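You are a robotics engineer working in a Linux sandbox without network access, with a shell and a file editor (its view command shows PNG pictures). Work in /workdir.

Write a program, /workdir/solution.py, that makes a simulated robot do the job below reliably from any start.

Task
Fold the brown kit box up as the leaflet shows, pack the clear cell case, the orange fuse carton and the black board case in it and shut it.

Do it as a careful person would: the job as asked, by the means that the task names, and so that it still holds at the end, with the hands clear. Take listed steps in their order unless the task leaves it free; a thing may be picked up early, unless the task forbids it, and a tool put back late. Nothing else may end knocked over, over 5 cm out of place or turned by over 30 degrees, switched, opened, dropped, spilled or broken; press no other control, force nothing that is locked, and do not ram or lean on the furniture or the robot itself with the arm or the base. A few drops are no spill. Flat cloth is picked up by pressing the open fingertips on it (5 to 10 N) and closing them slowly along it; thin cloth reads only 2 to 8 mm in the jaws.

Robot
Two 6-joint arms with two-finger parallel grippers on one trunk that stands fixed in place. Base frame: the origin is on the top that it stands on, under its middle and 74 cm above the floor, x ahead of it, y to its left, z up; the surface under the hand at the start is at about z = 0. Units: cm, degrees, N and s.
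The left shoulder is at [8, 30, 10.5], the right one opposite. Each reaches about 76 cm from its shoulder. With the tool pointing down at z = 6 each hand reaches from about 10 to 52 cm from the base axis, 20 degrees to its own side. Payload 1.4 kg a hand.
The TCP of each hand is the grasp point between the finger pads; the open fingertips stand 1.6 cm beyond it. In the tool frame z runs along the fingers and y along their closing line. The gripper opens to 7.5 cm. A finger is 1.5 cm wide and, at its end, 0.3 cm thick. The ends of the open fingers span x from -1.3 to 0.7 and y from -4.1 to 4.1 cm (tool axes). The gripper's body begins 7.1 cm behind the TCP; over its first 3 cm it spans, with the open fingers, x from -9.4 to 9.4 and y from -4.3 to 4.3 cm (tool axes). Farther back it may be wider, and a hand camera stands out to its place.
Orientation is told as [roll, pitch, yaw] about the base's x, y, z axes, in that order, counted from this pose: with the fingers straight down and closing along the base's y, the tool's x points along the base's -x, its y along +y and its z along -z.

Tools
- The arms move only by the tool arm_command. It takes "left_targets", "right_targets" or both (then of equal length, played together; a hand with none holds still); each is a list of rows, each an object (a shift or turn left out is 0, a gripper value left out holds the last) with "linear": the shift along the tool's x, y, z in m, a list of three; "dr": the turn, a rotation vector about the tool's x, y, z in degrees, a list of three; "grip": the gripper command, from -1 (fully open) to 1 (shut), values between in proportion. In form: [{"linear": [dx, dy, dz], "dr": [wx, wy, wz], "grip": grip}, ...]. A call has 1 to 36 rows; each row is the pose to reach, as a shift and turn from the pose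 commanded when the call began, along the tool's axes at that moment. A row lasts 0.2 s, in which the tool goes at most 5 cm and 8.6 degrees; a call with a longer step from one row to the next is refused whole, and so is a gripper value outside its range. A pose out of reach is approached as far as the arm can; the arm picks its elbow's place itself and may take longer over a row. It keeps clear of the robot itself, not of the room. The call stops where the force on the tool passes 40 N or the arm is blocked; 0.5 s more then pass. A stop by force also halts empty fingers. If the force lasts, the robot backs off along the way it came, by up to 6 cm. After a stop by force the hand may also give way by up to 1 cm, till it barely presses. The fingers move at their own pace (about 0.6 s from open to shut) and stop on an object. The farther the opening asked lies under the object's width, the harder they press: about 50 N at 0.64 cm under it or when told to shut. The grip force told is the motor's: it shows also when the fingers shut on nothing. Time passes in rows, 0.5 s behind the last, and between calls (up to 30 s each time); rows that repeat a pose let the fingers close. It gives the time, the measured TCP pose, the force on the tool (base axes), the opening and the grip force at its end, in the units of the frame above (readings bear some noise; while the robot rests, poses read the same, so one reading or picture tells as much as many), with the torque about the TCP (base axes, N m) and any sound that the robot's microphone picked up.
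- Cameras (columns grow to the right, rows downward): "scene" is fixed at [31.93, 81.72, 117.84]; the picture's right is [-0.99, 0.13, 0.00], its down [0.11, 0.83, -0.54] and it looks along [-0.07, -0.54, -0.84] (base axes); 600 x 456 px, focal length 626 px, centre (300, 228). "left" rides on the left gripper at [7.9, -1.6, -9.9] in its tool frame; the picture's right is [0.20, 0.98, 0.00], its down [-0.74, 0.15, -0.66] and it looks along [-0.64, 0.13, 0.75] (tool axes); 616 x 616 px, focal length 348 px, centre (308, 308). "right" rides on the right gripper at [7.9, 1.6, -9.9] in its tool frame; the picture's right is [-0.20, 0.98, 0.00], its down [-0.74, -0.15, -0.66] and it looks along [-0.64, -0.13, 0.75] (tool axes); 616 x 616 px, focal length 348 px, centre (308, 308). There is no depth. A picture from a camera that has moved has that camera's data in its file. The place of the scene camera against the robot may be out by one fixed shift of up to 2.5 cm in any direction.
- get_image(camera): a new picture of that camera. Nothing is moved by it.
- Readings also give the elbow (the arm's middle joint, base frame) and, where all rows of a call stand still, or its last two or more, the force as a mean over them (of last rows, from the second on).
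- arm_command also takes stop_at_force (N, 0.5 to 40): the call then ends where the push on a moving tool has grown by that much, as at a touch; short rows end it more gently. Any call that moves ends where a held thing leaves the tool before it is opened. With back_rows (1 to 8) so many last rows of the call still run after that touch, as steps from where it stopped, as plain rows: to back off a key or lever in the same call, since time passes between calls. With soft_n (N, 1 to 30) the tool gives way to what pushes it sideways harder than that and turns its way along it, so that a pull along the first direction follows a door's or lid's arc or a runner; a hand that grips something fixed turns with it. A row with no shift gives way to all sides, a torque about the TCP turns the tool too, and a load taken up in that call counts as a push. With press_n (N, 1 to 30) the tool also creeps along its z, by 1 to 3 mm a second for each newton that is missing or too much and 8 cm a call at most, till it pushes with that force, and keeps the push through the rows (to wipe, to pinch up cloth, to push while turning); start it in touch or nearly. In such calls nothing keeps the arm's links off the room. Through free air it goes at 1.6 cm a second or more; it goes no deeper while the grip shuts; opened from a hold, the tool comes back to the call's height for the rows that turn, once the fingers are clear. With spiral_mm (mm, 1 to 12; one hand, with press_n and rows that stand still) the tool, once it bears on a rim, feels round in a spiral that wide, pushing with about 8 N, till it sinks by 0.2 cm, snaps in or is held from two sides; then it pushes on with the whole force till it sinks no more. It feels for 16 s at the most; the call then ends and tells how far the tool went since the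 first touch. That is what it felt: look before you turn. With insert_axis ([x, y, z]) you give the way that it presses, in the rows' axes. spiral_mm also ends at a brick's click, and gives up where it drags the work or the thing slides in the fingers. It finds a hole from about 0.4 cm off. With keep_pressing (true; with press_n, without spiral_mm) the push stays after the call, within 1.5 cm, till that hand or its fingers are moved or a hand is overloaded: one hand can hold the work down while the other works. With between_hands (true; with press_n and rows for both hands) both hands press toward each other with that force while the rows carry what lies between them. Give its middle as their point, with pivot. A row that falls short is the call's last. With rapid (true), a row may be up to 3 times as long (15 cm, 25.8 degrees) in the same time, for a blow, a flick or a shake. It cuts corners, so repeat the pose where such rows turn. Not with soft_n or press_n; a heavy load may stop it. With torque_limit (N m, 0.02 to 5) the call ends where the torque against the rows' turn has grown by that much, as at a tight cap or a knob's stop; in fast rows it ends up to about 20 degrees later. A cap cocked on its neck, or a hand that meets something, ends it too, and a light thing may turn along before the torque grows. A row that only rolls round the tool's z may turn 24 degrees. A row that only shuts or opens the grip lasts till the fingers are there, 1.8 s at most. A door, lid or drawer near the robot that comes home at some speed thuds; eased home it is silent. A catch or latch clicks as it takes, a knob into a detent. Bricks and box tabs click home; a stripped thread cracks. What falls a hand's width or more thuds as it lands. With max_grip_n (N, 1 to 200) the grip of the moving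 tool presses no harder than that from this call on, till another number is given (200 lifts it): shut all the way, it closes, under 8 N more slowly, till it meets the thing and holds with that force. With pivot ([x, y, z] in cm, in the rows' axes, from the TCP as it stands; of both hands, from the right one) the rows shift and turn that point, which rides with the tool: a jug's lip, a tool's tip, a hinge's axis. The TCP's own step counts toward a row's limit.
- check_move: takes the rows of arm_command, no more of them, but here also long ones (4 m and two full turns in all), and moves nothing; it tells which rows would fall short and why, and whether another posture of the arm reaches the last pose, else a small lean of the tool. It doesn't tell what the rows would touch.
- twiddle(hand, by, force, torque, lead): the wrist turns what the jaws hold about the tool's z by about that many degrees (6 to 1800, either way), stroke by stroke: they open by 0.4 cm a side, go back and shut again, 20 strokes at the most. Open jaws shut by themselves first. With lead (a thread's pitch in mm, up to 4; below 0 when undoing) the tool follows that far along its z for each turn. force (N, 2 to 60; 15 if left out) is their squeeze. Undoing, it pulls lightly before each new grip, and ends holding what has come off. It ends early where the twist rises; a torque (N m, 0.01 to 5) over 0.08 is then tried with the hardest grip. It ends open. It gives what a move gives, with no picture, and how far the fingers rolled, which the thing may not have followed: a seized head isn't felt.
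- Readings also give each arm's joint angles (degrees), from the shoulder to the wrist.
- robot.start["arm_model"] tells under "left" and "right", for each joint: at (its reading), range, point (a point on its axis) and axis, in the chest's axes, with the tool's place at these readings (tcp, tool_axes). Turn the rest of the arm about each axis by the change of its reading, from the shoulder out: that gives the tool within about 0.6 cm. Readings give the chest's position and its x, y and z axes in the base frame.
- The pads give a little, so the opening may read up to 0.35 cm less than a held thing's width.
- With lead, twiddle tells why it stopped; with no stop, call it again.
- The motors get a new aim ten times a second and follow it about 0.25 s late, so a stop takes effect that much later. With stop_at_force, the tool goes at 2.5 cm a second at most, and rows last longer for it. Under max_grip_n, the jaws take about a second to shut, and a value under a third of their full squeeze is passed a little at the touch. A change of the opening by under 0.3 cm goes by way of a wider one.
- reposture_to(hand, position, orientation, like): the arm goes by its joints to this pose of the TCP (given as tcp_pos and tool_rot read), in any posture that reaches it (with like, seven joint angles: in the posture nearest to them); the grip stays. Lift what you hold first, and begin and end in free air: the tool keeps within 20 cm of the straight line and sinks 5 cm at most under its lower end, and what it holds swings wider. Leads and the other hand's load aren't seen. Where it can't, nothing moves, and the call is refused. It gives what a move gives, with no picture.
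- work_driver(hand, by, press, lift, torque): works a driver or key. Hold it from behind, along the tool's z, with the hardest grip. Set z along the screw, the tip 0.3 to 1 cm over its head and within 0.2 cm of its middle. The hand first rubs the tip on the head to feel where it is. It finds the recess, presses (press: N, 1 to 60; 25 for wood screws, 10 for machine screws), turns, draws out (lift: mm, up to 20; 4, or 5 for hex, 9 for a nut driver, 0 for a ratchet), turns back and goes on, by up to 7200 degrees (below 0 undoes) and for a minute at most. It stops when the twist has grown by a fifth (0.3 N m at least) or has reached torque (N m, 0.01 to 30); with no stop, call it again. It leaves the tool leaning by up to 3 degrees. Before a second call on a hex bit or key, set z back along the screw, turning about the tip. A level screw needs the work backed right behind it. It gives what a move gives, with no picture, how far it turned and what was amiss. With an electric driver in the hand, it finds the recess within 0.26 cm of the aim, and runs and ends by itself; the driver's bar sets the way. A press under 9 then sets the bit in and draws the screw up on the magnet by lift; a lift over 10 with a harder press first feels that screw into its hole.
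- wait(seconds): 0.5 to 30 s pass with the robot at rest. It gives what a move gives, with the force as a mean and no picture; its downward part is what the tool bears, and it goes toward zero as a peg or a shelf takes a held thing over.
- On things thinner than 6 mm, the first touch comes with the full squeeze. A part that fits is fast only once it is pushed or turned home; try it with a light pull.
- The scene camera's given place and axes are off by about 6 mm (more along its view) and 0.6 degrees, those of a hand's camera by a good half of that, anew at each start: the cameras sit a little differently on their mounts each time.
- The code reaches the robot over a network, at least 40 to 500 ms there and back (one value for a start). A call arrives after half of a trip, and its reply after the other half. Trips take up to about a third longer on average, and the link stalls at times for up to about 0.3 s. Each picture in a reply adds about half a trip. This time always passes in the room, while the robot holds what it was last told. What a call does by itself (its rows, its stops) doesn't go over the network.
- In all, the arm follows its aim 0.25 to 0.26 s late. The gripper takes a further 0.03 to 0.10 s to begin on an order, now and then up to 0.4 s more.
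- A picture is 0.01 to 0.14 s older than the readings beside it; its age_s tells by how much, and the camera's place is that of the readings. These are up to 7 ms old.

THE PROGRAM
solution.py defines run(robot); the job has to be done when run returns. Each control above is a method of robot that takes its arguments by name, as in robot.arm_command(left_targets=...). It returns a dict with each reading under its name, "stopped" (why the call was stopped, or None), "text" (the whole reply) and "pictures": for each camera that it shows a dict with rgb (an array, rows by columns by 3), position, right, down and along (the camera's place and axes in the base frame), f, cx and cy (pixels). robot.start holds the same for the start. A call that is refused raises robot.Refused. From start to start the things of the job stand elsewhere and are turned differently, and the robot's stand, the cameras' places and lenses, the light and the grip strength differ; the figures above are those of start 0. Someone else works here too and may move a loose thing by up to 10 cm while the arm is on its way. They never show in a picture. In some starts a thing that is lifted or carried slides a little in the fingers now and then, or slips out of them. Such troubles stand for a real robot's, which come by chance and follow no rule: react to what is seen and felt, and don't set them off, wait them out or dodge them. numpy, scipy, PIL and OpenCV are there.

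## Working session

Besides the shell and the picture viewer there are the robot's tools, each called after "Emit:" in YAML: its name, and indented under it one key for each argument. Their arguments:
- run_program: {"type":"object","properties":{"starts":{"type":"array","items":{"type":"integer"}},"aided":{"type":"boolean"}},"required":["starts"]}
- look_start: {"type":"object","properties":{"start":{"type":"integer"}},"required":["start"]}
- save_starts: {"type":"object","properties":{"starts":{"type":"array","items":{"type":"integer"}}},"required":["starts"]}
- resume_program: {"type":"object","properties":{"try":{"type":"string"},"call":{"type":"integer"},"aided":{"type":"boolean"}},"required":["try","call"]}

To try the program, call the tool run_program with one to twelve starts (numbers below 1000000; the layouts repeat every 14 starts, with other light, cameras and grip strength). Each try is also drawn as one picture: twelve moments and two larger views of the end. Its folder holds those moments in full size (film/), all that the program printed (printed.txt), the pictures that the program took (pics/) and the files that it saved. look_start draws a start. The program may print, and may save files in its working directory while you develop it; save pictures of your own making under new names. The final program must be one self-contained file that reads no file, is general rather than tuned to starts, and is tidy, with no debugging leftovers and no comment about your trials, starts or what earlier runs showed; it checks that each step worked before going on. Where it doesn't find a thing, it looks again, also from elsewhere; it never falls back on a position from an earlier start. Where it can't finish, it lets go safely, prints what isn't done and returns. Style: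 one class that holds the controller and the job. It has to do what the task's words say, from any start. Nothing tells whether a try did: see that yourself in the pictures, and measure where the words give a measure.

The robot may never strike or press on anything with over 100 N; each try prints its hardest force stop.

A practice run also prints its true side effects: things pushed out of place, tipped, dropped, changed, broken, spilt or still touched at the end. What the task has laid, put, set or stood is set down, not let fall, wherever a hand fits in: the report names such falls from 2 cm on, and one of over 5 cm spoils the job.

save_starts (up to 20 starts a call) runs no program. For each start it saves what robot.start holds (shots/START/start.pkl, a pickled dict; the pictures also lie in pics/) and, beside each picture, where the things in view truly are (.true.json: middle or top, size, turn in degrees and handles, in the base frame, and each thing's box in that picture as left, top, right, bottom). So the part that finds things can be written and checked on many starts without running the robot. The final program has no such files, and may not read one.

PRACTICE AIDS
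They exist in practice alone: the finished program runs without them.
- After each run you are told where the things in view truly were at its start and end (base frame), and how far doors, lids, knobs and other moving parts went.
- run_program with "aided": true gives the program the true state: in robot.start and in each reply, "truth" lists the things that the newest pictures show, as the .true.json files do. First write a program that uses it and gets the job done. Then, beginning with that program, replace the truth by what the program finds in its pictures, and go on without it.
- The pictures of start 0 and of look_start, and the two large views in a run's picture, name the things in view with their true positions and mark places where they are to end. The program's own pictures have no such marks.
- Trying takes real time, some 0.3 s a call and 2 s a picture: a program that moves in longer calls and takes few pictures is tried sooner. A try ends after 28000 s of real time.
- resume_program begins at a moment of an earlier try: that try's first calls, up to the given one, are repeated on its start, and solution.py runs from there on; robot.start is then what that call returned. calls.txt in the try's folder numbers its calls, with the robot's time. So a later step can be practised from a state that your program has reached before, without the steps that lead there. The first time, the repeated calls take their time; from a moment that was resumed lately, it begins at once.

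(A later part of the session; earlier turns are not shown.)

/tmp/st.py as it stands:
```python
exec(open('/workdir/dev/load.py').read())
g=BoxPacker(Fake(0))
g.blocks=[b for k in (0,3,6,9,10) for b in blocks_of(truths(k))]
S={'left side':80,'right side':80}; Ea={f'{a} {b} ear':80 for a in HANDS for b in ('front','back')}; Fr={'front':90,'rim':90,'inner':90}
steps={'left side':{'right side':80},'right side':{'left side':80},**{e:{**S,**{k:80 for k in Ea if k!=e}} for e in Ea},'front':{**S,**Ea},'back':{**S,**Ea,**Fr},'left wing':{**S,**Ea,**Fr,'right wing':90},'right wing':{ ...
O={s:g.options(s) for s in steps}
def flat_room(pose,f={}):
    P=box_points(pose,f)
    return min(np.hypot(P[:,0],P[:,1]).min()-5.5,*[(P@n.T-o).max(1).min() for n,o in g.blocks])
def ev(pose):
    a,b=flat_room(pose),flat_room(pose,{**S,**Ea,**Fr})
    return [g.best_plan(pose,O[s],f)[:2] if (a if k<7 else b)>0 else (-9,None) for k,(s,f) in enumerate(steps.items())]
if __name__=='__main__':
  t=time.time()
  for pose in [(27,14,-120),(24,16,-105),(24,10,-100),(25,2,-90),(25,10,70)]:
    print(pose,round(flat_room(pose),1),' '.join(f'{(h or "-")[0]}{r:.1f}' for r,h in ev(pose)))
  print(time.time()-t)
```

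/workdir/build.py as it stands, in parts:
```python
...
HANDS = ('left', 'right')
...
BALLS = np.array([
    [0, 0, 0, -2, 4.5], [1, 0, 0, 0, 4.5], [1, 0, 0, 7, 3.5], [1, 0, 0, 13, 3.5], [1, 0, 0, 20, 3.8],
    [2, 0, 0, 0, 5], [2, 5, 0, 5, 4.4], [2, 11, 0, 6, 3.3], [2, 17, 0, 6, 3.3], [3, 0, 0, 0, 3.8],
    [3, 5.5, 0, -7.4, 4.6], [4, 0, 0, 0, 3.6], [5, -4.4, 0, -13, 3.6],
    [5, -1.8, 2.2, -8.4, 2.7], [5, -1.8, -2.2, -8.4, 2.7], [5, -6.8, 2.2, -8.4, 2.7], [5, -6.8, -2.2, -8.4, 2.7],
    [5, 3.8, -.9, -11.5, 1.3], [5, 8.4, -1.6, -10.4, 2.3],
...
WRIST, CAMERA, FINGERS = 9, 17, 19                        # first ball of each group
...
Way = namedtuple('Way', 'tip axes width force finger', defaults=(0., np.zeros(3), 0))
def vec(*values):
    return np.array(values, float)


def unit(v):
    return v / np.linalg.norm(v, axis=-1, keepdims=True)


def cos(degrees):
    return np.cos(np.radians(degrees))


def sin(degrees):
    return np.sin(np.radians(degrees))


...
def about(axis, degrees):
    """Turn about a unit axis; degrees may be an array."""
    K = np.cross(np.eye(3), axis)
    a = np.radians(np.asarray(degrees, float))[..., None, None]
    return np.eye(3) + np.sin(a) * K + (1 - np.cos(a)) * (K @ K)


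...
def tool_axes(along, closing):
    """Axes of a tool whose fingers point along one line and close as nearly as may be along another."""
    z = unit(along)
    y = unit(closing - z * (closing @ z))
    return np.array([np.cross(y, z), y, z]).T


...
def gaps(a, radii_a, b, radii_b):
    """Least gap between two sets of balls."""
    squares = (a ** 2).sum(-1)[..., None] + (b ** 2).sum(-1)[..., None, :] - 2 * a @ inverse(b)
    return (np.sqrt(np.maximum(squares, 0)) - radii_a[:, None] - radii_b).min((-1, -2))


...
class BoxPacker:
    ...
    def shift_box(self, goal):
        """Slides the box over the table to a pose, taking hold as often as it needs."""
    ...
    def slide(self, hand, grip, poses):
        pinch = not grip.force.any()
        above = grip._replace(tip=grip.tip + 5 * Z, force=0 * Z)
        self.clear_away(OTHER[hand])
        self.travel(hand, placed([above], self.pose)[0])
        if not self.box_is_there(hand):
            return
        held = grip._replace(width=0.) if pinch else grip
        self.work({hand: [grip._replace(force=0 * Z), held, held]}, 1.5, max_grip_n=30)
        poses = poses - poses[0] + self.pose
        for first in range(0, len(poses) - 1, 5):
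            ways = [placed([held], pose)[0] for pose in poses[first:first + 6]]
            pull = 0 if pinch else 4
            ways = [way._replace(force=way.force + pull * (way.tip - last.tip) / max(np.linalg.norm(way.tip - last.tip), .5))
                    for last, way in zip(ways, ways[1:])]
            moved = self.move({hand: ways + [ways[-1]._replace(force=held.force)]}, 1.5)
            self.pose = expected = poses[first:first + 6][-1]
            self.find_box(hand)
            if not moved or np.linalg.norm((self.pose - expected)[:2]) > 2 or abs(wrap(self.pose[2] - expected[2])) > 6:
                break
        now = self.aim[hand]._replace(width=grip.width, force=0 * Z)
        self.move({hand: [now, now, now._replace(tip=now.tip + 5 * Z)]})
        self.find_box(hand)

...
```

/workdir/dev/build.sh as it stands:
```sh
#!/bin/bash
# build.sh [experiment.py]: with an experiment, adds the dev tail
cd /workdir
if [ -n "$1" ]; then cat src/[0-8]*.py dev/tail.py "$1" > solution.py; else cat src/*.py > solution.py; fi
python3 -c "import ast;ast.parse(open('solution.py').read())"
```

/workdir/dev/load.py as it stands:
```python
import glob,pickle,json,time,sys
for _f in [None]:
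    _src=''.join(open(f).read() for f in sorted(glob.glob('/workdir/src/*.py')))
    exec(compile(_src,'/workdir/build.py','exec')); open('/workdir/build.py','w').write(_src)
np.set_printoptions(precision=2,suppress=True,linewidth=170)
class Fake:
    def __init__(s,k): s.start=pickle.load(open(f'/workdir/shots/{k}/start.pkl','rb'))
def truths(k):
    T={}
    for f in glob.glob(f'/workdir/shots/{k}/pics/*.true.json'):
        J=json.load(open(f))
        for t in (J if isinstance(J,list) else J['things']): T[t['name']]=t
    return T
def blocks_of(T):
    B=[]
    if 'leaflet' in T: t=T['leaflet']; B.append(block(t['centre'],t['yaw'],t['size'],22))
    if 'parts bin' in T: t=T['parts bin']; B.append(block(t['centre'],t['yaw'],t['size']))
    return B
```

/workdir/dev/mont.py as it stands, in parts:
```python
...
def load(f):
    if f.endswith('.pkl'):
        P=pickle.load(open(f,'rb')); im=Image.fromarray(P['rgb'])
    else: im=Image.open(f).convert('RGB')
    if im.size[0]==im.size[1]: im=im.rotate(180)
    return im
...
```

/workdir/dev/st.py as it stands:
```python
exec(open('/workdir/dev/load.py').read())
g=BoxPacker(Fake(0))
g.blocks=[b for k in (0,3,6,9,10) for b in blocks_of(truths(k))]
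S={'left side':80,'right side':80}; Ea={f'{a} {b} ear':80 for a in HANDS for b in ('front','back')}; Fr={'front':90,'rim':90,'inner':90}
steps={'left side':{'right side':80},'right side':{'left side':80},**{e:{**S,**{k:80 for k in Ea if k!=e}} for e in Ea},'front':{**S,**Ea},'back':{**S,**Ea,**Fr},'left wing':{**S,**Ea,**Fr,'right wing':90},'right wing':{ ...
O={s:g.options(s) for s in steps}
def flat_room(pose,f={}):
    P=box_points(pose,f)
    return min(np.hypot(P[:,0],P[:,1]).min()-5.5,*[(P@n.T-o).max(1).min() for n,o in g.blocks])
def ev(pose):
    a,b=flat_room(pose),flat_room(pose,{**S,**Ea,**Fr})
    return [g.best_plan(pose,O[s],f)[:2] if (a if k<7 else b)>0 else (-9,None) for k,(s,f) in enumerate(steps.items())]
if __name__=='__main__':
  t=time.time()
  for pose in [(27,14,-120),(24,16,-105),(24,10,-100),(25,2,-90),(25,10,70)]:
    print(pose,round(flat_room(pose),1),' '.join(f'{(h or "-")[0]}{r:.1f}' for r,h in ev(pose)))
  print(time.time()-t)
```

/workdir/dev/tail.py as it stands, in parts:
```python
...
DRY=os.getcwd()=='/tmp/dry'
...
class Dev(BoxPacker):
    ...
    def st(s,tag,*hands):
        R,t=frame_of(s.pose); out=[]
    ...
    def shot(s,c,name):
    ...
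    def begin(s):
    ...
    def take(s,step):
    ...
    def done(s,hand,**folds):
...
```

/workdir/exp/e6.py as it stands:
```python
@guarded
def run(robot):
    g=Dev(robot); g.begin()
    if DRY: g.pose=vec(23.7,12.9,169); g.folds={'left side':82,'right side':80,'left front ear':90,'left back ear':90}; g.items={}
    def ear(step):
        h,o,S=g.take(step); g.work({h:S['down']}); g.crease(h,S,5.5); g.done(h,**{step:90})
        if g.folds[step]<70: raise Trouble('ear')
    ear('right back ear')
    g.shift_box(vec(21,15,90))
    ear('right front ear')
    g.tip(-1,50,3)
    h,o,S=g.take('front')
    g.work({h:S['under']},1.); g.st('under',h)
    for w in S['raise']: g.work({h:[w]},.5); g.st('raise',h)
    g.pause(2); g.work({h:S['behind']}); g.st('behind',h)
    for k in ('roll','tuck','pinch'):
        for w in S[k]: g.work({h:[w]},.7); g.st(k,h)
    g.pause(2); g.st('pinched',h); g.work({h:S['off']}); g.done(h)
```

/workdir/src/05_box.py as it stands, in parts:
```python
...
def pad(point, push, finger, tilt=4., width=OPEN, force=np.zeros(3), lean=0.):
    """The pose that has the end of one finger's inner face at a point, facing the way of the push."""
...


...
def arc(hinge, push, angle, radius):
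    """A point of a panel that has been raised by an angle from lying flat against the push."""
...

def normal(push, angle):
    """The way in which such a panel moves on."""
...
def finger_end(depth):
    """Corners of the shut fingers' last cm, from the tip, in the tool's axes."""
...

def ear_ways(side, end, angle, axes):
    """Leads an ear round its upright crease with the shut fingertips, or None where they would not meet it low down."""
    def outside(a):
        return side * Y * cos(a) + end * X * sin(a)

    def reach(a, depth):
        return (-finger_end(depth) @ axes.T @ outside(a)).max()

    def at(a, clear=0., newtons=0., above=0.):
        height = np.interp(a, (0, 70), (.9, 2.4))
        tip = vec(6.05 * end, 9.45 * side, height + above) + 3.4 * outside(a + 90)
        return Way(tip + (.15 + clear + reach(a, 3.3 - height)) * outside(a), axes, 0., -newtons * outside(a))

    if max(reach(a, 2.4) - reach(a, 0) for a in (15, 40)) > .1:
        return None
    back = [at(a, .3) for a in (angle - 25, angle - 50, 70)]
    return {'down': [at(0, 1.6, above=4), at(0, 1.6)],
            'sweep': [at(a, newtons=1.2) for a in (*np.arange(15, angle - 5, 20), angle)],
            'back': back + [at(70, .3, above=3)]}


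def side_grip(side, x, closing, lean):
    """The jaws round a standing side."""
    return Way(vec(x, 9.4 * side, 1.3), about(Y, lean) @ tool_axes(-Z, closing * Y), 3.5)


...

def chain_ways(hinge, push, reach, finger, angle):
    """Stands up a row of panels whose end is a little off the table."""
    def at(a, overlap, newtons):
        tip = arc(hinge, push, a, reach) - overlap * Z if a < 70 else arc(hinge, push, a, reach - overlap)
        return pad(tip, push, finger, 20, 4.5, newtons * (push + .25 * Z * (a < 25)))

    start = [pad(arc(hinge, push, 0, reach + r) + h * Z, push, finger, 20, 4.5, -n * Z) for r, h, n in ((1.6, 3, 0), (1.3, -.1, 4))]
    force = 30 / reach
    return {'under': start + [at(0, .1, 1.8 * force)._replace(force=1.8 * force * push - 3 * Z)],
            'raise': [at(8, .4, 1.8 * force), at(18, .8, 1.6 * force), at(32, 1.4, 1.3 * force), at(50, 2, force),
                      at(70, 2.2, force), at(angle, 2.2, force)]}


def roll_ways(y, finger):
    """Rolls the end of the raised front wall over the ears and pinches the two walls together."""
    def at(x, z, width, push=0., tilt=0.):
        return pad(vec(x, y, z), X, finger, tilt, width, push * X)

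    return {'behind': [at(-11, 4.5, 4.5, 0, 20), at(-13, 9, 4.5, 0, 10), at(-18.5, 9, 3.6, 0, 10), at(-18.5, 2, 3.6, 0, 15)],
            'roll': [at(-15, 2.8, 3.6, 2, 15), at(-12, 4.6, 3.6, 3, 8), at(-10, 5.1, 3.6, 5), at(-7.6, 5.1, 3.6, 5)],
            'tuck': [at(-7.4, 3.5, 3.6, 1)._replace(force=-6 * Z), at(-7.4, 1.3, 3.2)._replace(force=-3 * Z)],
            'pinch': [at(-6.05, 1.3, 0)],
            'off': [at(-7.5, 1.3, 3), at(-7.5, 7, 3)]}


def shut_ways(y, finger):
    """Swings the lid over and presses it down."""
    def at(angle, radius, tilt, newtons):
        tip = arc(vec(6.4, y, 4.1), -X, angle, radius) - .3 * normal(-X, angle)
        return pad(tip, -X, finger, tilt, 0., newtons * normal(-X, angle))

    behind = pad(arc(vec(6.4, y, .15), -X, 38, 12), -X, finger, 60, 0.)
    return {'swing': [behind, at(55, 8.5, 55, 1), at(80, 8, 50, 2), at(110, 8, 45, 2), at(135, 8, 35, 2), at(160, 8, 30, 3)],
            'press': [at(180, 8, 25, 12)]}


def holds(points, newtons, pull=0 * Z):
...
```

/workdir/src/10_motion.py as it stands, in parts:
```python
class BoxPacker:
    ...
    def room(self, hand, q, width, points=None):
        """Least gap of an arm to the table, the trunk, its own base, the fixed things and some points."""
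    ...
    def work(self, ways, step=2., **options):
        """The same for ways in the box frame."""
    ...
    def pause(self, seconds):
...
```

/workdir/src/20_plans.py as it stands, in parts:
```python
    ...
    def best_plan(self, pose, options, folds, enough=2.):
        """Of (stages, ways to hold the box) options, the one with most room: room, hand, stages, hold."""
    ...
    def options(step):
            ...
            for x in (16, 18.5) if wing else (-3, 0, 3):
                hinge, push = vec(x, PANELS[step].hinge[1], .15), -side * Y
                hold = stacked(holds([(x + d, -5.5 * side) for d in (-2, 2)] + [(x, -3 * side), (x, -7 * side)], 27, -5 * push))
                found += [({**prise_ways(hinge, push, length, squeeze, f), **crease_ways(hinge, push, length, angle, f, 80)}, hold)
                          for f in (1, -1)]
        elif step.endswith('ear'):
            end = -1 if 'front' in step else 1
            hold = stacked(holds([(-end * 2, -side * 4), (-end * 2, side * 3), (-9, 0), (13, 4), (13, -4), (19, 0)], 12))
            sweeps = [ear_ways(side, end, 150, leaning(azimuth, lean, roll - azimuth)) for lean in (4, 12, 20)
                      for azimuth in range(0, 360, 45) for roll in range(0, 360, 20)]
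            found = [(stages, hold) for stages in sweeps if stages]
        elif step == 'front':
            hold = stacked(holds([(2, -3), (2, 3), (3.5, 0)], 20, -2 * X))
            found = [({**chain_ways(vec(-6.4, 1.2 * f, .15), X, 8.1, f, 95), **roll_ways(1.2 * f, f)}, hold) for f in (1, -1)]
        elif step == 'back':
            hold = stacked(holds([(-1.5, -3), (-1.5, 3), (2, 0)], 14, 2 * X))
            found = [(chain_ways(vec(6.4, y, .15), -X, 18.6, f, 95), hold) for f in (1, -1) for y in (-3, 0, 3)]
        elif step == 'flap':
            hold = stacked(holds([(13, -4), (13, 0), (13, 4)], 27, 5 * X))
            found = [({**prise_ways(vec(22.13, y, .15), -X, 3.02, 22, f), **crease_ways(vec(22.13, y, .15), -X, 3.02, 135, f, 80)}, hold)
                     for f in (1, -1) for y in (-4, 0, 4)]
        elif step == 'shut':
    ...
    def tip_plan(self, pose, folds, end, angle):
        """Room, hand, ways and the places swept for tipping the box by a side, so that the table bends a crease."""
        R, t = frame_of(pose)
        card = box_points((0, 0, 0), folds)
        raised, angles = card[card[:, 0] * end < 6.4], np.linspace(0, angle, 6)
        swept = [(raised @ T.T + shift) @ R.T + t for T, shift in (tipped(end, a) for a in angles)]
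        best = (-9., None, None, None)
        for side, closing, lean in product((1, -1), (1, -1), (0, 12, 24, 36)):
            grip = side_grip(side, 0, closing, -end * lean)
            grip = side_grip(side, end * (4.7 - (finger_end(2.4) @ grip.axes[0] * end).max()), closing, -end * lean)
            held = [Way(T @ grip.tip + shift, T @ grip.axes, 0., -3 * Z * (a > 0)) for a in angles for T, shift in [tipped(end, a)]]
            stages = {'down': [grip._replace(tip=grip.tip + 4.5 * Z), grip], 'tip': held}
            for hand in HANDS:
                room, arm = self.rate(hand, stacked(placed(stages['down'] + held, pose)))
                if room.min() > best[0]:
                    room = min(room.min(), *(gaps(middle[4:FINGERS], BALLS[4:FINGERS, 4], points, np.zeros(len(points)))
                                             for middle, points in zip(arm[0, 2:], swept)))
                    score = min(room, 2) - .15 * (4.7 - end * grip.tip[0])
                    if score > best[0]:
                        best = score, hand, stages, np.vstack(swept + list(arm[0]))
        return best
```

```bash
cd /workdir; export OMP_NUM_THREADS=1; python3 - <<'E'
import re
s=open('src/05_box.py').read()
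a=s.index('def ear_ways'); b=s.index('def side_grip')
s=s[:a]+'''def ear_ways(side, end, lean, leaning_to, heel):
    """Leads an ear round its upright crease with the shut fingertips, whose sloping heel must trail all the way.

    Directions are told as the ear's angle at which its outer face looks that way; heel is a first and a last one.
    """
    def outside(a):
        return side * Y * cos(a) + end * X * sin(a)

    def at(a, clear=0., newtons=0., above=0.):
        height = np.interp(a, (0, 70), (1., 2.2))
        upright = tool_axes(-Z, np.cross(Z, outside(np.interp(a, (0, 150), heel))))
        axes = about(np.cross(Z, outside(leaning_to)), lean) @ upright
        reach = (-finger_end(3.3 - height) @ axes.T @ outside(a)).max()
        tip = vec(6.05 * end, 9.45 * side, height + above) + 3.4 * outside(a + 90)
        return Way(tip + (.15 + clear + reach) * outside(a), axes, 0., -newtons * outside(a))

    return {'down': [at(0, 1.6, above=4), at(0, 1.6)],
            'sweep': [at(a, newtons=1.2) for a in (15, 35, 55, 75, 95, 115, 135, 150)],
            'back': [at(a, .3) for a in (125, 100, 75)] + [at(75, .3, above=3)]}


'''+s[b:]
open('src/05_box.py','w').write(s)
s=open('src/20_plans.py').read()
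a=s.index('            sweeps = [ear_ways'); b=s.index("        elif step == 'front'")
s=s[:a]+'''            found = [(ear_ways(side, end, lean, toward, heel), hold)
                     for lean, toward in ((3, 30), (12, -30), (12, 30), (12, 90), (20, -20), (20, 30), (20, 80))
                     for heel in ((70, 85), (40, 85), (0, 85), (-45, 90), (70, 130))]
'''+s[b:]
open('src/20_plans.py','w').write(s)
E
python3 - <<'E'
exec(open('/workdir/dev/load.py').read())
for side in (1,-1):
  for end in (1,-1):
    w=ear_ways(side,end,12,30,(0,85))['down'][0]; print(side,end,'heel',-w.axes[:,0],'z',w.axes[:,2])
__name__='x'
exec(open('/workdir/dev/st.py').read())
E=list(Ea)
print(E)
for pose in [(23.7,12.9,169),(24,12,150),(24,12,135),(24,12,120),(24,12,105),(21,15,90),(24,12,90),(24,12,60)]:
    print(pose,round(flat_room(pose),1),' '.join('%s%.1f'%((h or '-')[0],r) for r,h in [g.best_plan(pose,O[s],steps[s])[:2] for s in ['left side','right side']+E+['front']]))
E
```

```text
1 1 heel [-0.01  0.98 -0.18] z [-0.1  -0.18 -0.98]
1 -1 heel [ 0.01  0.98 -0.18] z [ 0.1  -0.18 -0.98]
-1 1 heel [-0.01 -0.98 -0.18] z [-0.1   0.18 -0.98]
-1 -1 heel [ 0.01 -0.98 -0.18] z [ 0.1   0.18 -0.98]
['left front ear', 'left back ear', 'right front ear', 'right back ear']
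(23.7, 12.9, 169) -0.0 r1.9 l1.2 l0.8 l1.2 l-0.3 --9.0 --9.0
(24, 12, 150) 2.3 r2.0 l1.0 r2.0 r-0.2 --9.0 --9.0 --9.0
(24, 12, 135) 2.8 r1.7 l0.9 r1.9 r2.0 --9.0 --9.0 --9.0
(24, 12, 120) 2.1 r0.8 l0.1 l1.7 r0.4 --9.0 l-0.6 --9.0
(24, 12, 105) 2.3 l0.8 l0.4 l1.3 --9.0 l-0.7 l1.0 r-0.9
(21, 15, 90) 4.5 l0.2 l1.5 --9.0 --9.0 l0.8 l1.2 r1.6
(24, 12, 90) 2.9 l0.6 l0.6 l0.9 --9.0 l-0.9 --9.0 r0.7
(24, 12, 60) -2.6 l0.4 --9.0 l1.8 l1.8 l-0.3 --9.0 r1.6
```

```bash
cd /workdir; export OMP_NUM_THREADS=1; python3 - <<'E'
s=open('exp/e6.py').read()
s=s.replace("""    ear('right back ear')
    g.shift_box(vec(21,15,90))
""","""    g.shift_box(vec(21,15,90))
    ear('right back ear')
""")
open('exp/e6.py','w').write(s)
E
dev/build.sh exp/e6.py; python3 dev/dry.py 9; grep -E "PLAN|TIP|TROUBLE" /tmp/dry/log.txt
```

```text
#14 t20 PLAN right back ear 1.5 left x [0.7 0.7 0. ] 0 hold [-9.   0.   0.3] [ 0.2 -0.4 -0.9]
#24 t58 PLAN right front ear 1.6 left x [ 0.9  0.3 -0. ] 0 hold [-9.   0.   0.3] [ 0.5 -0.3 -0.8]
#33 t89 TIP 1.8 left [-3.3 -9.4  1.3] [-0.4  0.  -0.9]
#41 t109 PLAN front 1.7 right x [ 0. -1.  0.] 1 hold [3.5 0.  0.3] [-0.4  0.2 -0.9]
```

Emit:
resume_program:
  try: "030_start9"
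  call: 136
  aided: true

```text
start 9: the program ran to its end; ended at 598 s after 68 calls; force stops 0; side effects: none; picture: runs/035_start9/film.png
truly, at the start (base frame, cm): brown kit box middle [20.9, -14.1, 0.2], turned 139.0 degrees; clear cell case middle [0.9, -11.5, 1.2], turned 148.0 degrees; brown kit box inside top [20.8, -14.3, 0.3], turned 139.0 degrees; orange fuse carton middle [20.2, 21.5, 1.4], turned -114.0 degrees; black board case middle [10.8, -47.2, 1.1], turned 38.0 degrees; parts bin middle [53.5, 35.0, 6.3], turned -90.0 degrees; brown kit box left side middle [29.2, -21.5, 0.2], turned to 0.0 degrees (shut 90.0, open 0.0); brown kit box left front ear middle [34.8, -15.1, 0.2], turned to 0.0 degrees (shut 90.0, open 0.0); brown kit box left back ear middle [23.7, -27.7, 0.2], turned to 0.0 degrees (shut 90.0, open 0.0); leaflet middle [54.7, -15.6, 13.3], turned -85.0 degrees; brown kit box left lid wing middle [17.6, -33.2, 0.2], turned to 0.0 degrees (shut 90.0, open 0.0); brown kit box front wall middle [26.4, -7.8, 0.2], turned to -0.0 degrees (shut 90.0, open 0.0); brown kit box back wall middle [15.3, -20.4, 0.2], turned to -0.0 degrees (shut 90.0, open 0.0); brown kit box wall top middle [27.9, -6.1, 0.2], turned to -0.0 degrees (shut 90.0, open 0.0); brown kit box inner wall middle [29.4, -4.4, 0.2], turned to 0.0 degrees (shut 90.0, open 0.0); brown kit box lid middle [10.2, -26.3, 0.2], turned to -0.0 degrees (shut 90.0, open 0.0)
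truly, at the end (base frame, cm): brown kit box middle [21.7, 20.9, 0.4], turned -2.0 degrees; clear cell case middle [21.6, -48.1, 1.2], turned 30.0 degrees; brown kit box inside top [21.7, 21.1, 0.6], turned -2.0 degrees; orange fuse carton middle [31.6, -42.1, 1.4], turned -180.0 degrees; brown kit box front wall middle [21.4, 13.4, 1.8], turned to 58.9 degrees (shut 90.0, open 0.0); brown kit box wall top middle [21.3, 12.2, 3.7], turned to 1.4 degrees (shut 90.0, open 0.0); brown kit box inner wall middle [21.3, 11.0, 5.6], turned to 1.4 degrees (shut 90.0, open 0.0); brown kit box right front ear middle [29.1, 14.3, 2.9], turned to 88.3 degrees (shut 90.0, open 0.0); brown kit box left front ear middle [13.7, 15.1, 2.9], turned to 91.7 degrees (shut 90.0, open 0.0); brown kit box right side middle [31.6, 20.4, 2.2], turned to 65.7 degrees (shut 90.0, open 0.0); brown kit box right back ear middle [29.8, 26.5, 3.3], turned to 90.1 degrees (shut 90.0, open 0.0); brown kit box left side middle [11.7, 21.2, 2.2], turned to 66.4 degrees (shut 90.0, open 0.0); brown kit box back wall middle [22.0, 29.3, 0.6], turned to -4.9 degrees (shut 90.0, open 0.0); brown kit box lid middle [22.4, 37.1, 0.4], turned to 1.2 degrees (shut 90.0, open 0.0); brown kit box right lid wing middle [32.5, 36.9, 0.4], turned to 0.3 degrees (shut 90.0, open 0.0); brown kit box left lid wing middle [12.3, 37.8, 0.4], turned to 0.1 degrees (shut 90.0, open 0.0)
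truly, parts that move: brown kit box left side turns from 90 (shut) to 0 (open) degrees: 0 at the start, 0 to 80.9 on the way, 66.4 at the end; brown kit box left front ear turns from 90 (shut) to 0 (open) degrees: 0 at the start, 0 to 147.1 on the way, 91.7 at the end; brown kit box left back ear turns from 90 (shut) to 0 (open) degrees: 0 at the start, 0 to 89.5 on the way, 89.3 at the end; brown kit box left lid wing turns from 90 (shut) to 0 (open) degrees: 0 at the start, 0 to 0.6 on the way, 0.1 at the end; brown kit box front wall turns from 90 (shut) to 0 (open) degrees: -0 at the start, -0.1 to 105.6 on the way, 58.9 at the end; brown kit box back wall turns from 90 (shut) to 0 (open) degrees: -0 at the start, -40.7 to 0.6 on the way, -4.9 at the end; brown kit box wall top turns from 90 (shut) to 0 (open) degrees: -0 at the start, -0 to 8 on the way, 1.4 at the end; brown kit box inner wall turns from 90 (shut) to 0 (open) degrees: 0 at the start, 0 to 5.4 on the way, 1.4 at the end
```

```bash
cd /workdir; d=$(ls -d runs/* | tail -1); cut -c1-170 $d/log.txt
```

```text
#5 t422 slide left [ 0.  -9.3  1.7] [ 0.  0. -1.] 17
#8 t431 found left wanted [ 23.5  12.9 144.3] is [ 23.7  13.  144. ]
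#9 t433 found left wanted [ 22.6  13.3 119.6] is [ 22.7  13.5 120. ]
#10 t435 found left wanted [21.3 14.6 94.9] is [21.4 14.7 95. ]
#11 t436 found left wanted [21. 15. 90.] is [21.  15.1 90. ]
#12 t438 found left wanted [21.  15.1 90. ] is [21.  15.1 90. ]
#12 t438 PLAN right back ear 2.0 left x [-0.9  0.3  0. ] 0 hold [-2.   4.   0.3] [ 0.2 -0.1 -1. ]
#15 t450 hold r [-2.1  4.1  0.2] e[-0.1  0.1 -0.1] F[ 2.  0. 15.] w0.0 | LFE=92 RS=80 LS=81 LBE=90 box[21.  15.1 90. ]
#18 t462 sweep l [ 3.3 -7.5  2.1] e[-0.3 -0.5 -0.1] F[ 2.  4. -2.] w0.0 | RS=75 RBE=153 box[21.  15.1 90. ]
#20 t470 back l [ 8.2 -6.4  5. ] e[ 0.1  0.  -0.2] F[-1.  0. -3.] w0.0 | RBE=90 box[21.  15.1 90. ]
#24 t481 DONE  box[21.  15.1 90. ]
#24 t481 PLAN right front ear 1.7 left x [0.6 0.8 0.1] 0 hold [-9.   0.   0.3] [ 0.5 -0.3 -0.8]
#26 t487 hold r [-9.2  0.1  0.3] e[-0.2  0.1 -0. ] F[ 1. -1. 16.] w0.0 |  box[21.  15.2 90. ]
#29 t498 sweep l [-3.9 -7.4  2.2] e[-0.3 -0.6 -0. ] F[-5. -4.  1.] w0.0 | RFE=151 box[21.  15.2 90. ]
#31 t507 back l [-8.1 -6.3  5. ] e[ 0.1  0.2 -0.2] F[ 1.  1. -3.] w0.0 | RFE=88 box[21.  15.2 90. ]
#34 t512 DONE  box[21.  15.2 90. ]
#34 t512 TIP 1.8 left [-3.3 -9.4  1.3] [-0.4  0.  -0.9]
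#38 t523 pinch l [-3.4 -9.2  1.1] e[-0.   0.2 -0.2] F[1. 0. 3.] w0.2 | RS=90 box[21.4 15.3 89. ]
#39 t526 tipped l [-6.3 -9.6  3. ] e[-0.9 -0.2 -0.3] F[5. 2. 4.] w0.2 | front=46 RS=88 back=-41 lid=-10 box[22.  12.7 86. ] tilt47 z4.8
#41 t533 down l [-3.3 -9.4  1.3] e[ 0.1  0.  -0. ] F[-2. -1.  1.] w0.2 | front=23 RS=90 back=-4 lid=3 box[21.4 15.2 90. ] tilt0 z0.3
#43 t535 DONE RS=80 back=-12 box[21.4 15.2 90. ] tilt6 z0.8
#43 t535 PLAN front 1.7 right x [ 0. -1.  0.] 1 hold [3.5 0.  0.3] [-0.4  0.2 -0.9]
#46 t549 hold l [3.8 0.  0. ] e[ 0.3  0.  -0.3] F[-2.  0. 21.] w0.0 | back=0 lid=0 box[21.4 15.2 90. ]
#48 t558 under r [-10.2   1.2   1.6] e[2.2 0.  0.7] F[-6.  1.  0.] w4.5 | front=28 box[21.4 15.2 90. ]
#49 t559 raise r [-8.5  1.   3.8] e[ 3.8 -0.2  2.2] F[-2. -0. -6.] w4.5 | rim=4 front=42 inner=4 box[21.4 15.2 90. ]
#50 t560 raise r [-8.4  1.   4.7] e[ 3.6 -0.2  2.1] F[ 3. -3. -3.] w4.5 | front=46 box[21.4 15.2 90. ]
#51 t561 raise r [-8.7  1.1  4.8] e[ 2.4 -0.1  1. ] F[-1. -2. -1.] w4.5 |  box[21.4 15.2 90. ]
#52 t563 raise r [-8.1  1.2  5.4] e[1.4 0.  0.3] F[-10.   2.  -4.] w4.5 | front=51 box[21.4 15.2 90. ]
#53 t565 raise r [-5.7  1.2  6.5] e[0.6 0.  0. ] F[-8.  1. -2.] w4.5 | front=75 box[21.4 15.2 90. ]
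#54 t567 raise r [-3.9  1.2  6.6] e[-0.2  0.  -0.2] F[-10.  -1.  -2.] w4.5 | front=92 LFE=103 RFE=102 box[21.4 15.2 90. ]
#56 t573 behind r [-16.6   1.2   2.6] e[0.2 0.  0.1] F[2. 0. 3.] w3.6 | rim=1 front=50 inner=1 LFE=92 RFE=88 box[21.4 15.2 90. ]
#57 t575 roll r [-12.4   1.2   3.6] e[ 0.9 -0.   0.3] F[-1. -1.  2.] w3.6 | front=61 box[21.4 15.2 90. ]
#58 t577 roll r [-9.   1.2  5. ] e[ 1.2 -0.   0.2] F[-10.   1.  -3.] w3.6 | rim=4 front=85 box[21.4 15.2 90. ]
#59 t578 roll r [-8.   1.3  5.4] e[0.2 0.1 0.3] F[-14.   1.  -2.] w3.5 | rim=6 front=94 LFE=114 RFE=112 box[21.4 15.2 90. ]
#60 t580 roll r [-7.   1.4  5.4] e[-1.2  0.2  0.3] F[-17.   3.  -3.] w3.5 | rim=8 front=103 inner=3 LFE=145 RFE=149 RS=72 LS=71 box[21.4 15.2 90. ]
#61 t581 tuck r [-7.8  1.6  3.5] e[-2.2  0.4 -0. ] F[-1. -2.  9.] w3.5 | rim=6 inner=5 RFE=144 RS=70 box[21.4 15.2 90. ]
#62 t583 tuck r [-7.9  1.5  1.9] e[-2.1  0.3  0.6] F[-4.  1.  8.] w3.2 | front=106 LFE=147 RFE=147 RS=66 LS=66 box[21.4 15.2 90. ]
#63 t584 pinch r [-6.9  1.2  1.7] e[-0.9 -0.   0.4] F[-4.  0. -0.] w0.0 | front=100 LFE=122 RFE=122 box[21.4 15.2 90. ]
#64 t587 pinched r [-6.9  1.2  1.8] e[-0.9 -0.   0.5] F[-0. -0.  1.] w0.0 |  box[21.4 15.2 90. ]
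#68 t598 DONE rim=1 front=59 inner=1 LFE=92 RFE=88 back=-5 box[21.7 20.9 88. ] tilt2 z0.4
```

```bash
cd /workdir; ls runs/035_start9/film; grep -n "" runs/035_start9/calls.txt | sed -n '168,182p' | cut -c1-120
```

```text
00_413s.png
01_413s.png
02_413s.png
03_436s.png
04_462s.png
05_481s.png
06_512s.png
07_535s.png
08_565s.png
09_598s.png
10_598s.png
11_598s.png
168:168 508.6 s arm_command
169:169 511.9 s arm_command
170:170 512.1 s get_image
171:171 516.1 s arm_command
172:172 520.3 s arm_command
173:173 521.7 s arm_command
174:174 523.4 s arm_command
175:175 526.3 s arm_command
176:176 530.0 s wait
177:177 532.9 s arm_command
178:178 535.0 s arm_command
179:179 535.2 s get_image
180:180 543.6 s arm_command
181:181 546.3 s arm_command
182:182 549.0 s arm_command
```

View /workdir/runs/035_start9/film.png

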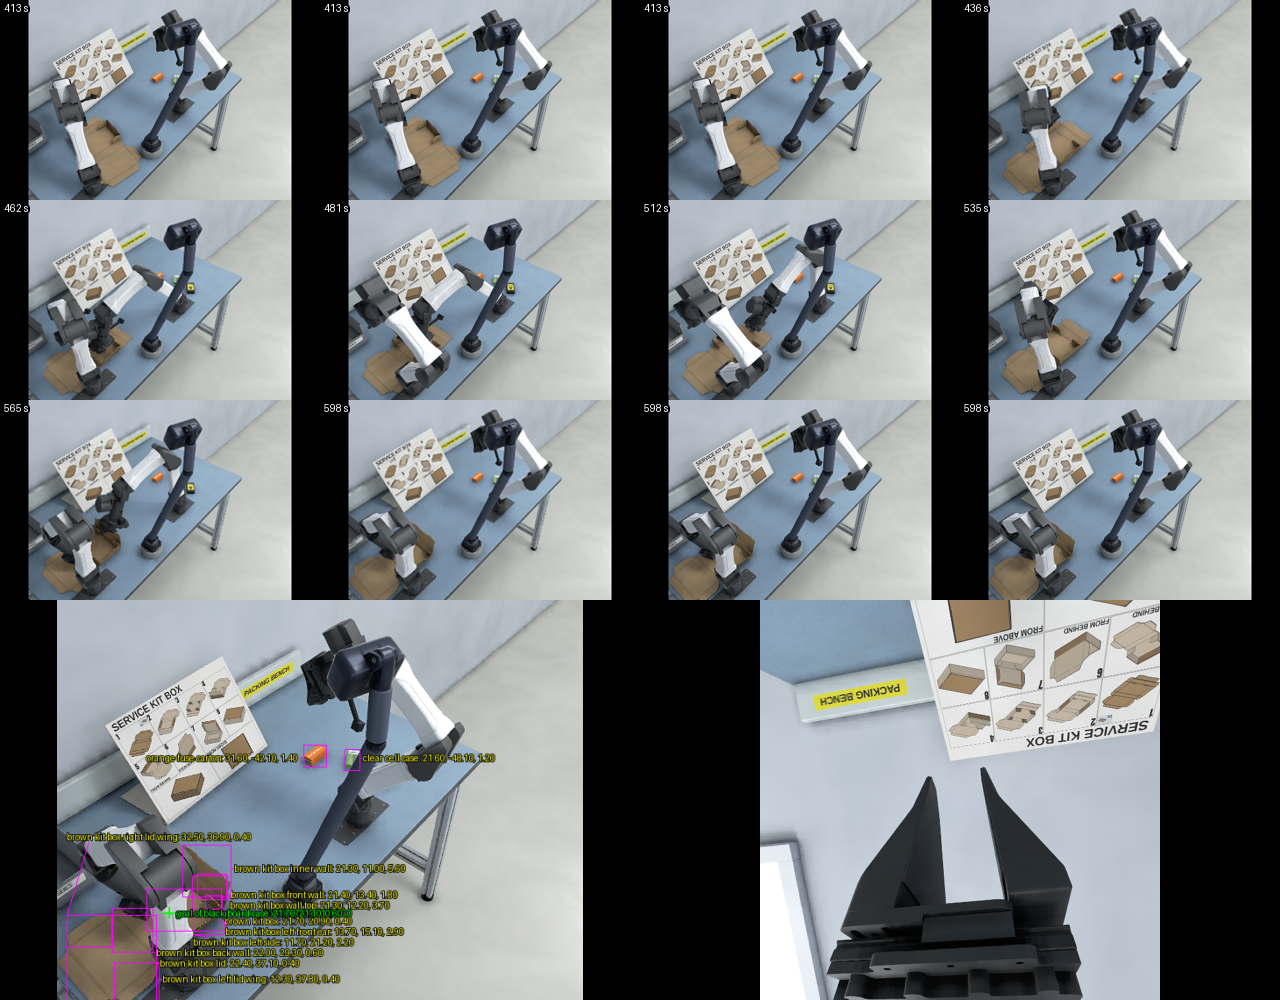

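```bash
cd /workdir; export OMP_NUM_THREADS=1
python3 - <<'E'
s=open('src/05_box.py').read()
a=s.index('def chain_ways'); b=s.index('def shut_ways')
s=s[:a]+'''def chain_ways(hinge, push, reach, finger, angle):
    """Stands up a row of panels whose end is a little off the table."""
    def at(a, overlap, tilt):
        tip = arc(hinge, push, a, reach) - overlap * Z if a < 70 else arc(hinge, push, a, reach - overlap)
        return pad(tip - .15 * push, push, finger, tilt, 4.5, 26 / reach * unit(push + normal(push, a)))

    return {'under': [pad(arc(hinge, push, 0, reach + 1) + h * Z, push, finger, 20, 4.5) for h in (3.5, .15)],
            'raise': [at(14, 1.6, 20), at(32, 2, 20), at(50, 2.2, 20), at(70, 2.1, 12), at(angle, 2.1, 0)]}


def roll_ways(y, finger, lean):
    """Bends the double crease of the raised front wall, rolls the inner wall over the ears and pinches it home."""
    def point(front, inner, radius):
        return arc(vec(-6.4, y, .15), X, front, 3.93) + arc(0, X, (front + inner) / 2, .69) + arc(0, X, inner, radius)

    def pinching(front, inner, newtons=0., width=0.):
        axes = pad(0, X, finger, 90 - inner).axes
        return Way(point(front, inner, 1.5), axes, width, -newtons * normal(X, front))

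    def pressing(place, force=0 * Z):
        return Way(place - 2 * X, pad(0, X, finger, 0).axes, 3.6, force, -finger)

    def rolling(front, inner, newtons):
        return pressing(point(front, inner, 2.2) - .15 * normal(X, inner), newtons * normal(X, inner))

    return {'pinch': [pinching(90, 90)] * 2,
            'bend': [pinching(a, 90 + lean * (90 - a) / 86, n) for a, n in ((70, 0), (50, 3), (30, 7), (15, 9), (4, 9))],
            'ease': [pinching(25, 85), pinching(25, 85, width=3.6)],
            'behind': [pressing(vec(x, y, z)) for x, z in ((-9, 7.8), (-13.5, 7.8), (-13.2, 4))],
            'roll': [rolling(a, a + 55, 4) for a in (25, 45, 65, 85)] + [rolling(90, 160, 6), rolling(90, 185, 8)],
            'tuck': [pressing(vec(-3.8, y, 3.2), -8 * Z), pressing(vec(-4, y, 1.2), -4 * Z - 3 * X)],
            'clinch': [Way(vec(-6.05, y, 1.2), pad(0, X, finger, 0).axes, 0.)] * 2,
            'off': [pressing(vec(-4, y, z)) for z in (1.2, 7)]}


'''+s[b:]
open('src/05_box.py','w').write(s)
s=open('src/20_plans.py').read()
s=s.replace("found = [({**chain_ways(vec(-6.4, 1.2 * f, .15), X, 8.1, f, 95), **roll_ways(1.2 * f, f)}, hold) for f in (1, -1)]",
"found = [({**chain_ways(vec(-6.4, .6 * f, .15), X, 8.15, f, 90), **roll_ways(.6 * f, f, 0)}, hold) for f in (1, -1)]")
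s=s.replace("""                    room = min(room.min(), *(gaps(middle[4:FINGERS], BALLS[4:FINGERS, 4], points, np.zeros(len(points)))
                                             for middle, points in zip(arm[0, 2:], swept)))""",
"""                    room = min(room.min(), *(gaps(middle[1:FINGERS], BALLS[1:FINGERS, 4], points, np.zeros(len(points)))
                                             for middle, points in zip(arm[0, 3:], swept[1:])))""")
open('src/20_plans.py','w').write(s)
E
cat > exp/e8.py <<'E'
@guarded
def run(robot):
    g=Dev(robot); g.begin()
    if DRY: g.pose=vec(21.4,15.2,90); g.folds={'left side':82,'right side':80,'front':23,**{f'{a} {b} ear':90 for a in HANDS for b in ('front','back')}}; g.items={}
    h,o,S=g.take('front')
    g.work({h:S['under']},1.); g.st('under',h)
    for w in S['raise']: g.work({h:[w]},.7); g.st('raise',h)
    g.work({h:S['pinch']},max_grip_n=200); g.st('pinch',h)
    g.work({h:S['bend']},.7); g.st('bend',h); g.pause(4); g.shot('scene','bend')
    g.work({h:S['ease']}); g.st('ease',h); g.work({h:S['behind']}); g.st('behind',h)
    for k in ('roll','tuck'):
        for w in S[k]: g.work({h:[w]},.7); g.st(k,h)
    g.work({h:S['clinch']}); g.st('clinch',h)
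    g.pause(2); g.st('pinched',h); g.work({h:S['off']}); g.st('off',h); g.shot(h,'off'); g.done(h)
E
dev/build.sh exp/e8.py; python3 dev/dry.py 9; grep -E "PLAN|TIP|TROUBLE" /tmp/dry/log.txt
```

```text
#7 t8 PLAN front 1.7 right x [ 0. -1.  0.] 1 hold [3.5 0.  0.3] [-0.4  0.2 -0.9]
```

Emit:
resume_program:
  try: "035_start9"
  call: 178
  aided: true

```text
start 9: the program ran to its end; ended at 602 s after 34 calls; force stops 0; side effects: none; picture: runs/036_start9/film.png
truly, at the start (base frame, cm): brown kit box middle [20.9, -14.1, 0.2], turned 139.0 degrees; clear cell case middle [0.9, -11.5, 1.2], turned 148.0 degrees; brown kit box inside top [20.8, -14.3, 0.3], turned 139.0 degrees; orange fuse carton middle [20.2, 21.5, 1.4], turned -114.0 degrees; black board case middle [10.8, -47.2, 1.1], turned 38.0 degrees; parts bin middle [53.5, 35.0, 6.3], turned -90.0 degrees; brown kit box left side middle [29.2, -21.5, 0.2], turned to 0.0 degrees (shut 90.0, open 0.0); brown kit box left front ear middle [34.8, -15.1, 0.2], turned to 0.0 degrees (shut 90.0, open 0.0); brown kit box left back ear middle [23.7, -27.7, 0.2], turned to 0.0 degrees (shut 90.0, open 0.0); leaflet middle [54.7, -15.6, 13.3], turned -85.0 degrees; brown kit box left lid wing middle [17.6, -33.2, 0.2], turned to 0.0 degrees (shut 90.0, open 0.0); brown kit box front wall middle [26.4, -7.8, 0.2], turned to -0.0 degrees (shut 90.0, open 0.0); brown kit box back wall middle [15.3, -20.4, 0.2], turned to -0.0 degrees (shut 90.0, open 0.0); brown kit box wall top middle [27.9, -6.1, 0.2], turned to -0.0 degrees (shut 90.0, open 0.0); brown kit box inner wall middle [29.4, -4.4, 0.2], turned to 0.0 degrees (shut 90.0, open 0.0); brown kit box lid middle [10.2, -26.3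, 0.2], turned to -0.0 degrees (shut 90.0, open 0.0)
truly, at the end (base frame, cm): brown kit box middle [29.9, 7.5, 0.2], turned 0.0 degrees; brown kit box inside top [29.9, 7.7, 0.3], turned 0.0 degrees; orange fuse carton middle [31.6, -42.1, 1.4], turned -180.0 degrees; black board case middle [10.8, -47.2, 1.1], turned 38.0 degrees; brown kit box left back ear middle [21.8, 14.5, 2.7], turned to 63.7 degrees (shut 90.0, open 0.0); brown kit box left lid wing middle [19.7, 23.9, 1.1], turned to 0.7 degrees (shut 90.0, open 0.0); brown kit box back wall middle [29.9, 15.9, 0.2], turned to 0.0 degrees (shut 90.0, open 0.0); brown kit box lid middle [29.8, 23.7, 1.0], turned to 8.5 degrees (shut 90.0, open 0.0); brown kit box left side middle [20.0, 7.5, 1.9], turned to 65.8 degrees (shut 90.0, open 0.0); brown kit box lid flap middle [29.8, 31.0, 2.1], turned to 0.4 degrees (shut 90.0, open 0.0); brown kit box right back ear middle [37.2, 13.7, 2.5], turned to 89.6 degrees (shut 90.0, open 0.0); brown kit box inner wall middle [30.0, -1.5, 4.7], turned to 69.5 degrees (shut 90.0, open 0.0); brown kit box left front ear middle [22.2, 1.0, 2.9], turned to 79.0 degrees (shut 90.0, open 0.0); brown kit box right lid wing middle [39.9, 24.0, 1.0], turned to -0.5 degrees (shut 90.0, open 0.0); brown kit box wall top middle [30.0, -2.2, 2.8], turned to 11.9 degrees (shut 90.0, open 0.0); brown kit box right side middle [39.5, 7.6, 2.1], turned to 79.7 degrees (shut 90.0, open 0.0)
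truly, parts that move: brown kit box left side turns from 90 (shut) to 0 (open) degrees: 0 at the start, 0 to 85.4 on the way, 65.8 at the end; brown kit box left front ear turns from 90 (shut) to 0 (open) degrees: 0 at the start, 0 to 94.7 on the way, 79 at the end; brown kit box left back ear turns from 90 (shut) to 0 (open) degrees: 0 at the start, 0 to 89.5 on the way, 63.7 at the end; brown kit box left lid wing turns from 90 (shut) to 0 (open) degrees: 0 at the start, 0 to 0.7 on the way, 0.7 at the end; brown kit box front wall turns from 90 (shut) to 0 (open) degrees: -0 at the start, -0.1 to 91.3 on the way, 71.2 at the end; brown kit box back wall turns from 90 (shut) to 0 (open) degrees: -0 at the start, -40.7 to 12.6 on the way, 0 at the end; brown kit box wall top turns from 90 (shut) to 0 (open) degrees: -0 at the start, -0 to 35.4 on the way, 11.9 at the end; brown kit box inner wall turns from 90 (shut) to 0 (open) degrees: 0 at the start, 0 to 124.7 on the way, 69.5 at the end
TROUBLE move failed
```

```bash
cd /workdir; d=$(ls -d runs/* | tail -1); cut -c1-170 $d/log.txt
```

```text
#5 t542 PLAN front 1.7 right x [ 0. -1.  0.] 1 hold [3.5 0.  0.3] [-0.4  0.2 -0.9]
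#7 t551 hold l [ 3.8 -0.1  0. ] e[ 0.3 -0.1 -0.3] F[-0.  1. 22.] w0.0 | RS=80 RFE=88 RBE=90 front=23 LFE=91 LBE=89 LS=81 box[21.4 15.2 90. ]
#9 t558 under r [-13.4   0.5   1.1] e[ 0.  -0.1  0.1] F[ 0. -0.  2.] w4.5 | front=20 box[21.4 15.2 90. ]
#10 t559 raise r [-11.3   0.4   2.1] e[ 1.  -0.2  0.8] F[-5.  0. -2.] w4.5 | front=23 box[21.4 15.2 90. ]
#11 t561 raise r [-9.9  0.4  4.2] e[ 1.5 -0.2  1. ] F[-4.  1. -2.] w4.5 | front=38 rim=4 inner=3 box[21.4 15.2 90. ]
#12 t562 raise r [-8.5  0.4  5.5] e[ 1.1 -0.2  0.5] F[-7.  1. -2.] w4.4 | front=49 rim=6 inner=5 box[21.4 15.2 90. ]
#13 t564 raise r [-6.   0.4  6.4] e[ 0.4 -0.2  0.1] F[-12.   2.  -3.] w4.4 | front=71 box[21.4 15.2 90. ]
#14 t566 raise r [-3.9  0.3  6.2] e[ 0.4 -0.3  0. ] F[-8.  0. -2.] w4.4 | RFE=92 front=91 box[21.4 15.2 90. ]
#15 t567 pinch r [-7.   0.2  6.2] e[-0.6 -0.4 -0.1] F[ 6. -2.  3.] w0.2 | RFE=88 front=82 box[21.4 15.2 90. ]
#16 t570 bend r [-11.2   0.2   1.7] e[-0.4 -0.4 -0.7] F[1. 0. 5.] w0.2 | front=0 rim=11 inner=80 box[21.4 15.2 90. ]
#19 t578 ease r [-10.7   0.5   3.6] e[-0.2 -0.1 -0.3] F[ 4. -0. -0.] w3.6 | front=25 rim=1 inner=46 box[21.4 15.2 90. ]
#20 t580 behind r [-15.2   0.7   4. ] e[0.  0.1 0. ] F[ 0. -0.  2.] w3.6 |  box[21.4 15.2 90. ]
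#21 t581 roll r [-11.3   0.6   5.2] e[ 1.6 -0.   0.7] F[-7.  1.  0.] w3.6 | front=43 rim=4 inner=61 box[21.4 15.2 90. ]
#22 t583 roll r [-9.5  0.5  6.1] e[ 1.6 -0.1  0.3] F[-8.  1. -2.] w3.6 | front=60 box[21.4 15.2 90. ]
#23 t584 roll r [-8.   0.5  6.2] e[ 1.1 -0.1 -0.2] F[-10.   2.  -2.] w3.6 | front=73 box[21.4 15.2 90. ]
#24 t586 roll r [-6.5  0.6  5.9] e[ 0.4 -0.  -0.4] F[-8. -0. -0.] w3.6 | front=88 box[21.4 15.2 90. ]
#25 t587 roll r [-5.8  0.6  5. ] e[ 0.2 -0.  -0.6] F[-12.   1.   2.] w3.6 | RFE=94 front=91 rim=9 inner=76 LFE=95 box[21.4 15.2 90. ]
#26 t588 roll r [-6.2  0.5  3.8] e[-0.5 -0.1 -0.7] F[ 3. -3.  8.] w3.6 | RFE=92 rim=12 inner=106 LFE=92 box[21.4 15.2 90. ]
#27 t589 tuck r [-5.6  0.5  3.2] e[ 0.2 -0.1 -0. ] F[-0. -1.  8.] w3.6 | rim=10 inner=111 box[21.4 15.2 90. ]
#28 t590 tuck r [-5.7  0.2  2.6] e[ 0.3 -0.4  1.4] F[-3.  1. 11.] w3.6 | rim=14 inner=113 box[21.4 15.2 90. ]
#29 t592 clinch r [-5.5  0.2  2.7] e[ 0.5 -0.4  1.5] F[-5.  1.  4.] w2.2 | RS=82 RFE=90 front=90 rim=20 inner=118 LFE=90 box[21.4 15.2 90. ]
#30 t595 pinched r [-5.9  0.3  2.6] e[ 0.1 -0.3  1.4] F[-2.  0.  7.] w1.2 | RS=85 rim=35 inner=125 LS=85 box[21.4 15.2 90. ]
#31 t596 off r [-5.2  0.   6.3] e[ 0.8 -0.6 -0.7] F[ 3. -0. -7.] w3.7 | RS=82 RFE=86 front=70 rim=13 inner=101 back=13 LFE=86 LS=82 box[21.4 15.3 90. ] tilt12 z1.5
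#34 t602     ! stopped in row 12 (right hand): the held thing left the tool; the commanded pose is now the measured one ['stopped in row 12 (right hand): the held thing l
#34 t602 FAILED {'right': (array([ 67.9,  25.6,  74.9,  79.2,  89.4, -97.1]), array([ -0.2, -42.6,  95.4,  77.5,  90.5,   0.5]))} RFE=87 inner=70 back=0 LFE=79 LBE=64 LS=
TROUBLE move failed
```

```bash
cd /workdir; export OMP_NUM_THREADS=1
python3 - <<'E'
s=open('src/05_box.py').read()
s=s.replace("""        return arc(vec(-6.4, y, .15), X, front, 3.93) + arc(0, X, (front + inner) / 2, .69) + arc(0, X, inner, radius)
""","""        return arc(vec(-6.4, y, .15), X, front, 3.93) + arc(0, X, inner, radius)
""")
s=s.replace("Way(point(front, inner, 1.5), axes","Way(point(front, inner, .25), axes")
s=s.replace("pressing(point(front, inner, 2.2) -","pressing(point(front, inner, 2.9) -")
s=s.replace("""    return {'pinch': [pinching(90, 90)] * 2,""","""    return {'pinch': [pinching(90, 90, width=2.)] + [pinching(90, 90)] * 2,""")
s=s.replace("(15, 9), (4, 9))]","(15, 8), (4, 7))]")
s=s.replace("[pressing(vec(-3.8, y, 3.2), -8 * Z), pressing(vec(-4, y, 1.2), -4 * Z - 3 * X)]","[pressing(vec(-3.6, y, 2.8), -10 * Z), pressing(vec(-3.8, y, 1.2), -8 * Z - 3 * X)]")
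open('src/05_box.py','w').write(s)
s=open('exp/e8.py').read()
s=s.replace("max_grip_n=200","max_grip_n=30").replace("g.work({h:S['clinch']});","g.pause(1); g.st('tucked',h); g.work({h:S['clinch']},max_grip_n=200);").replace("g.work({h:S['off']}); g.st('off',h); g.shot(h,'off'); g.done(h)","g.work({h:S['off'][:1]*2}); g.st('open',h); g.shot(h,'off')").replace("g.shot('scene','bend')","g.st('bent',h)")
open('exp/e8.py','w').write(s)
E
dev/build.sh exp/e8.py; python3 dev/dry.py 9; grep -E "PLAN|TIP|TROUBLE" /tmp/dry/log.txt
```

```text
#7 t8 PLAN front 1.7 right x [ 0. -1.  0.] 1 hold [3.5 0.  0.3] [-0.4  0.2 -0.9]
```

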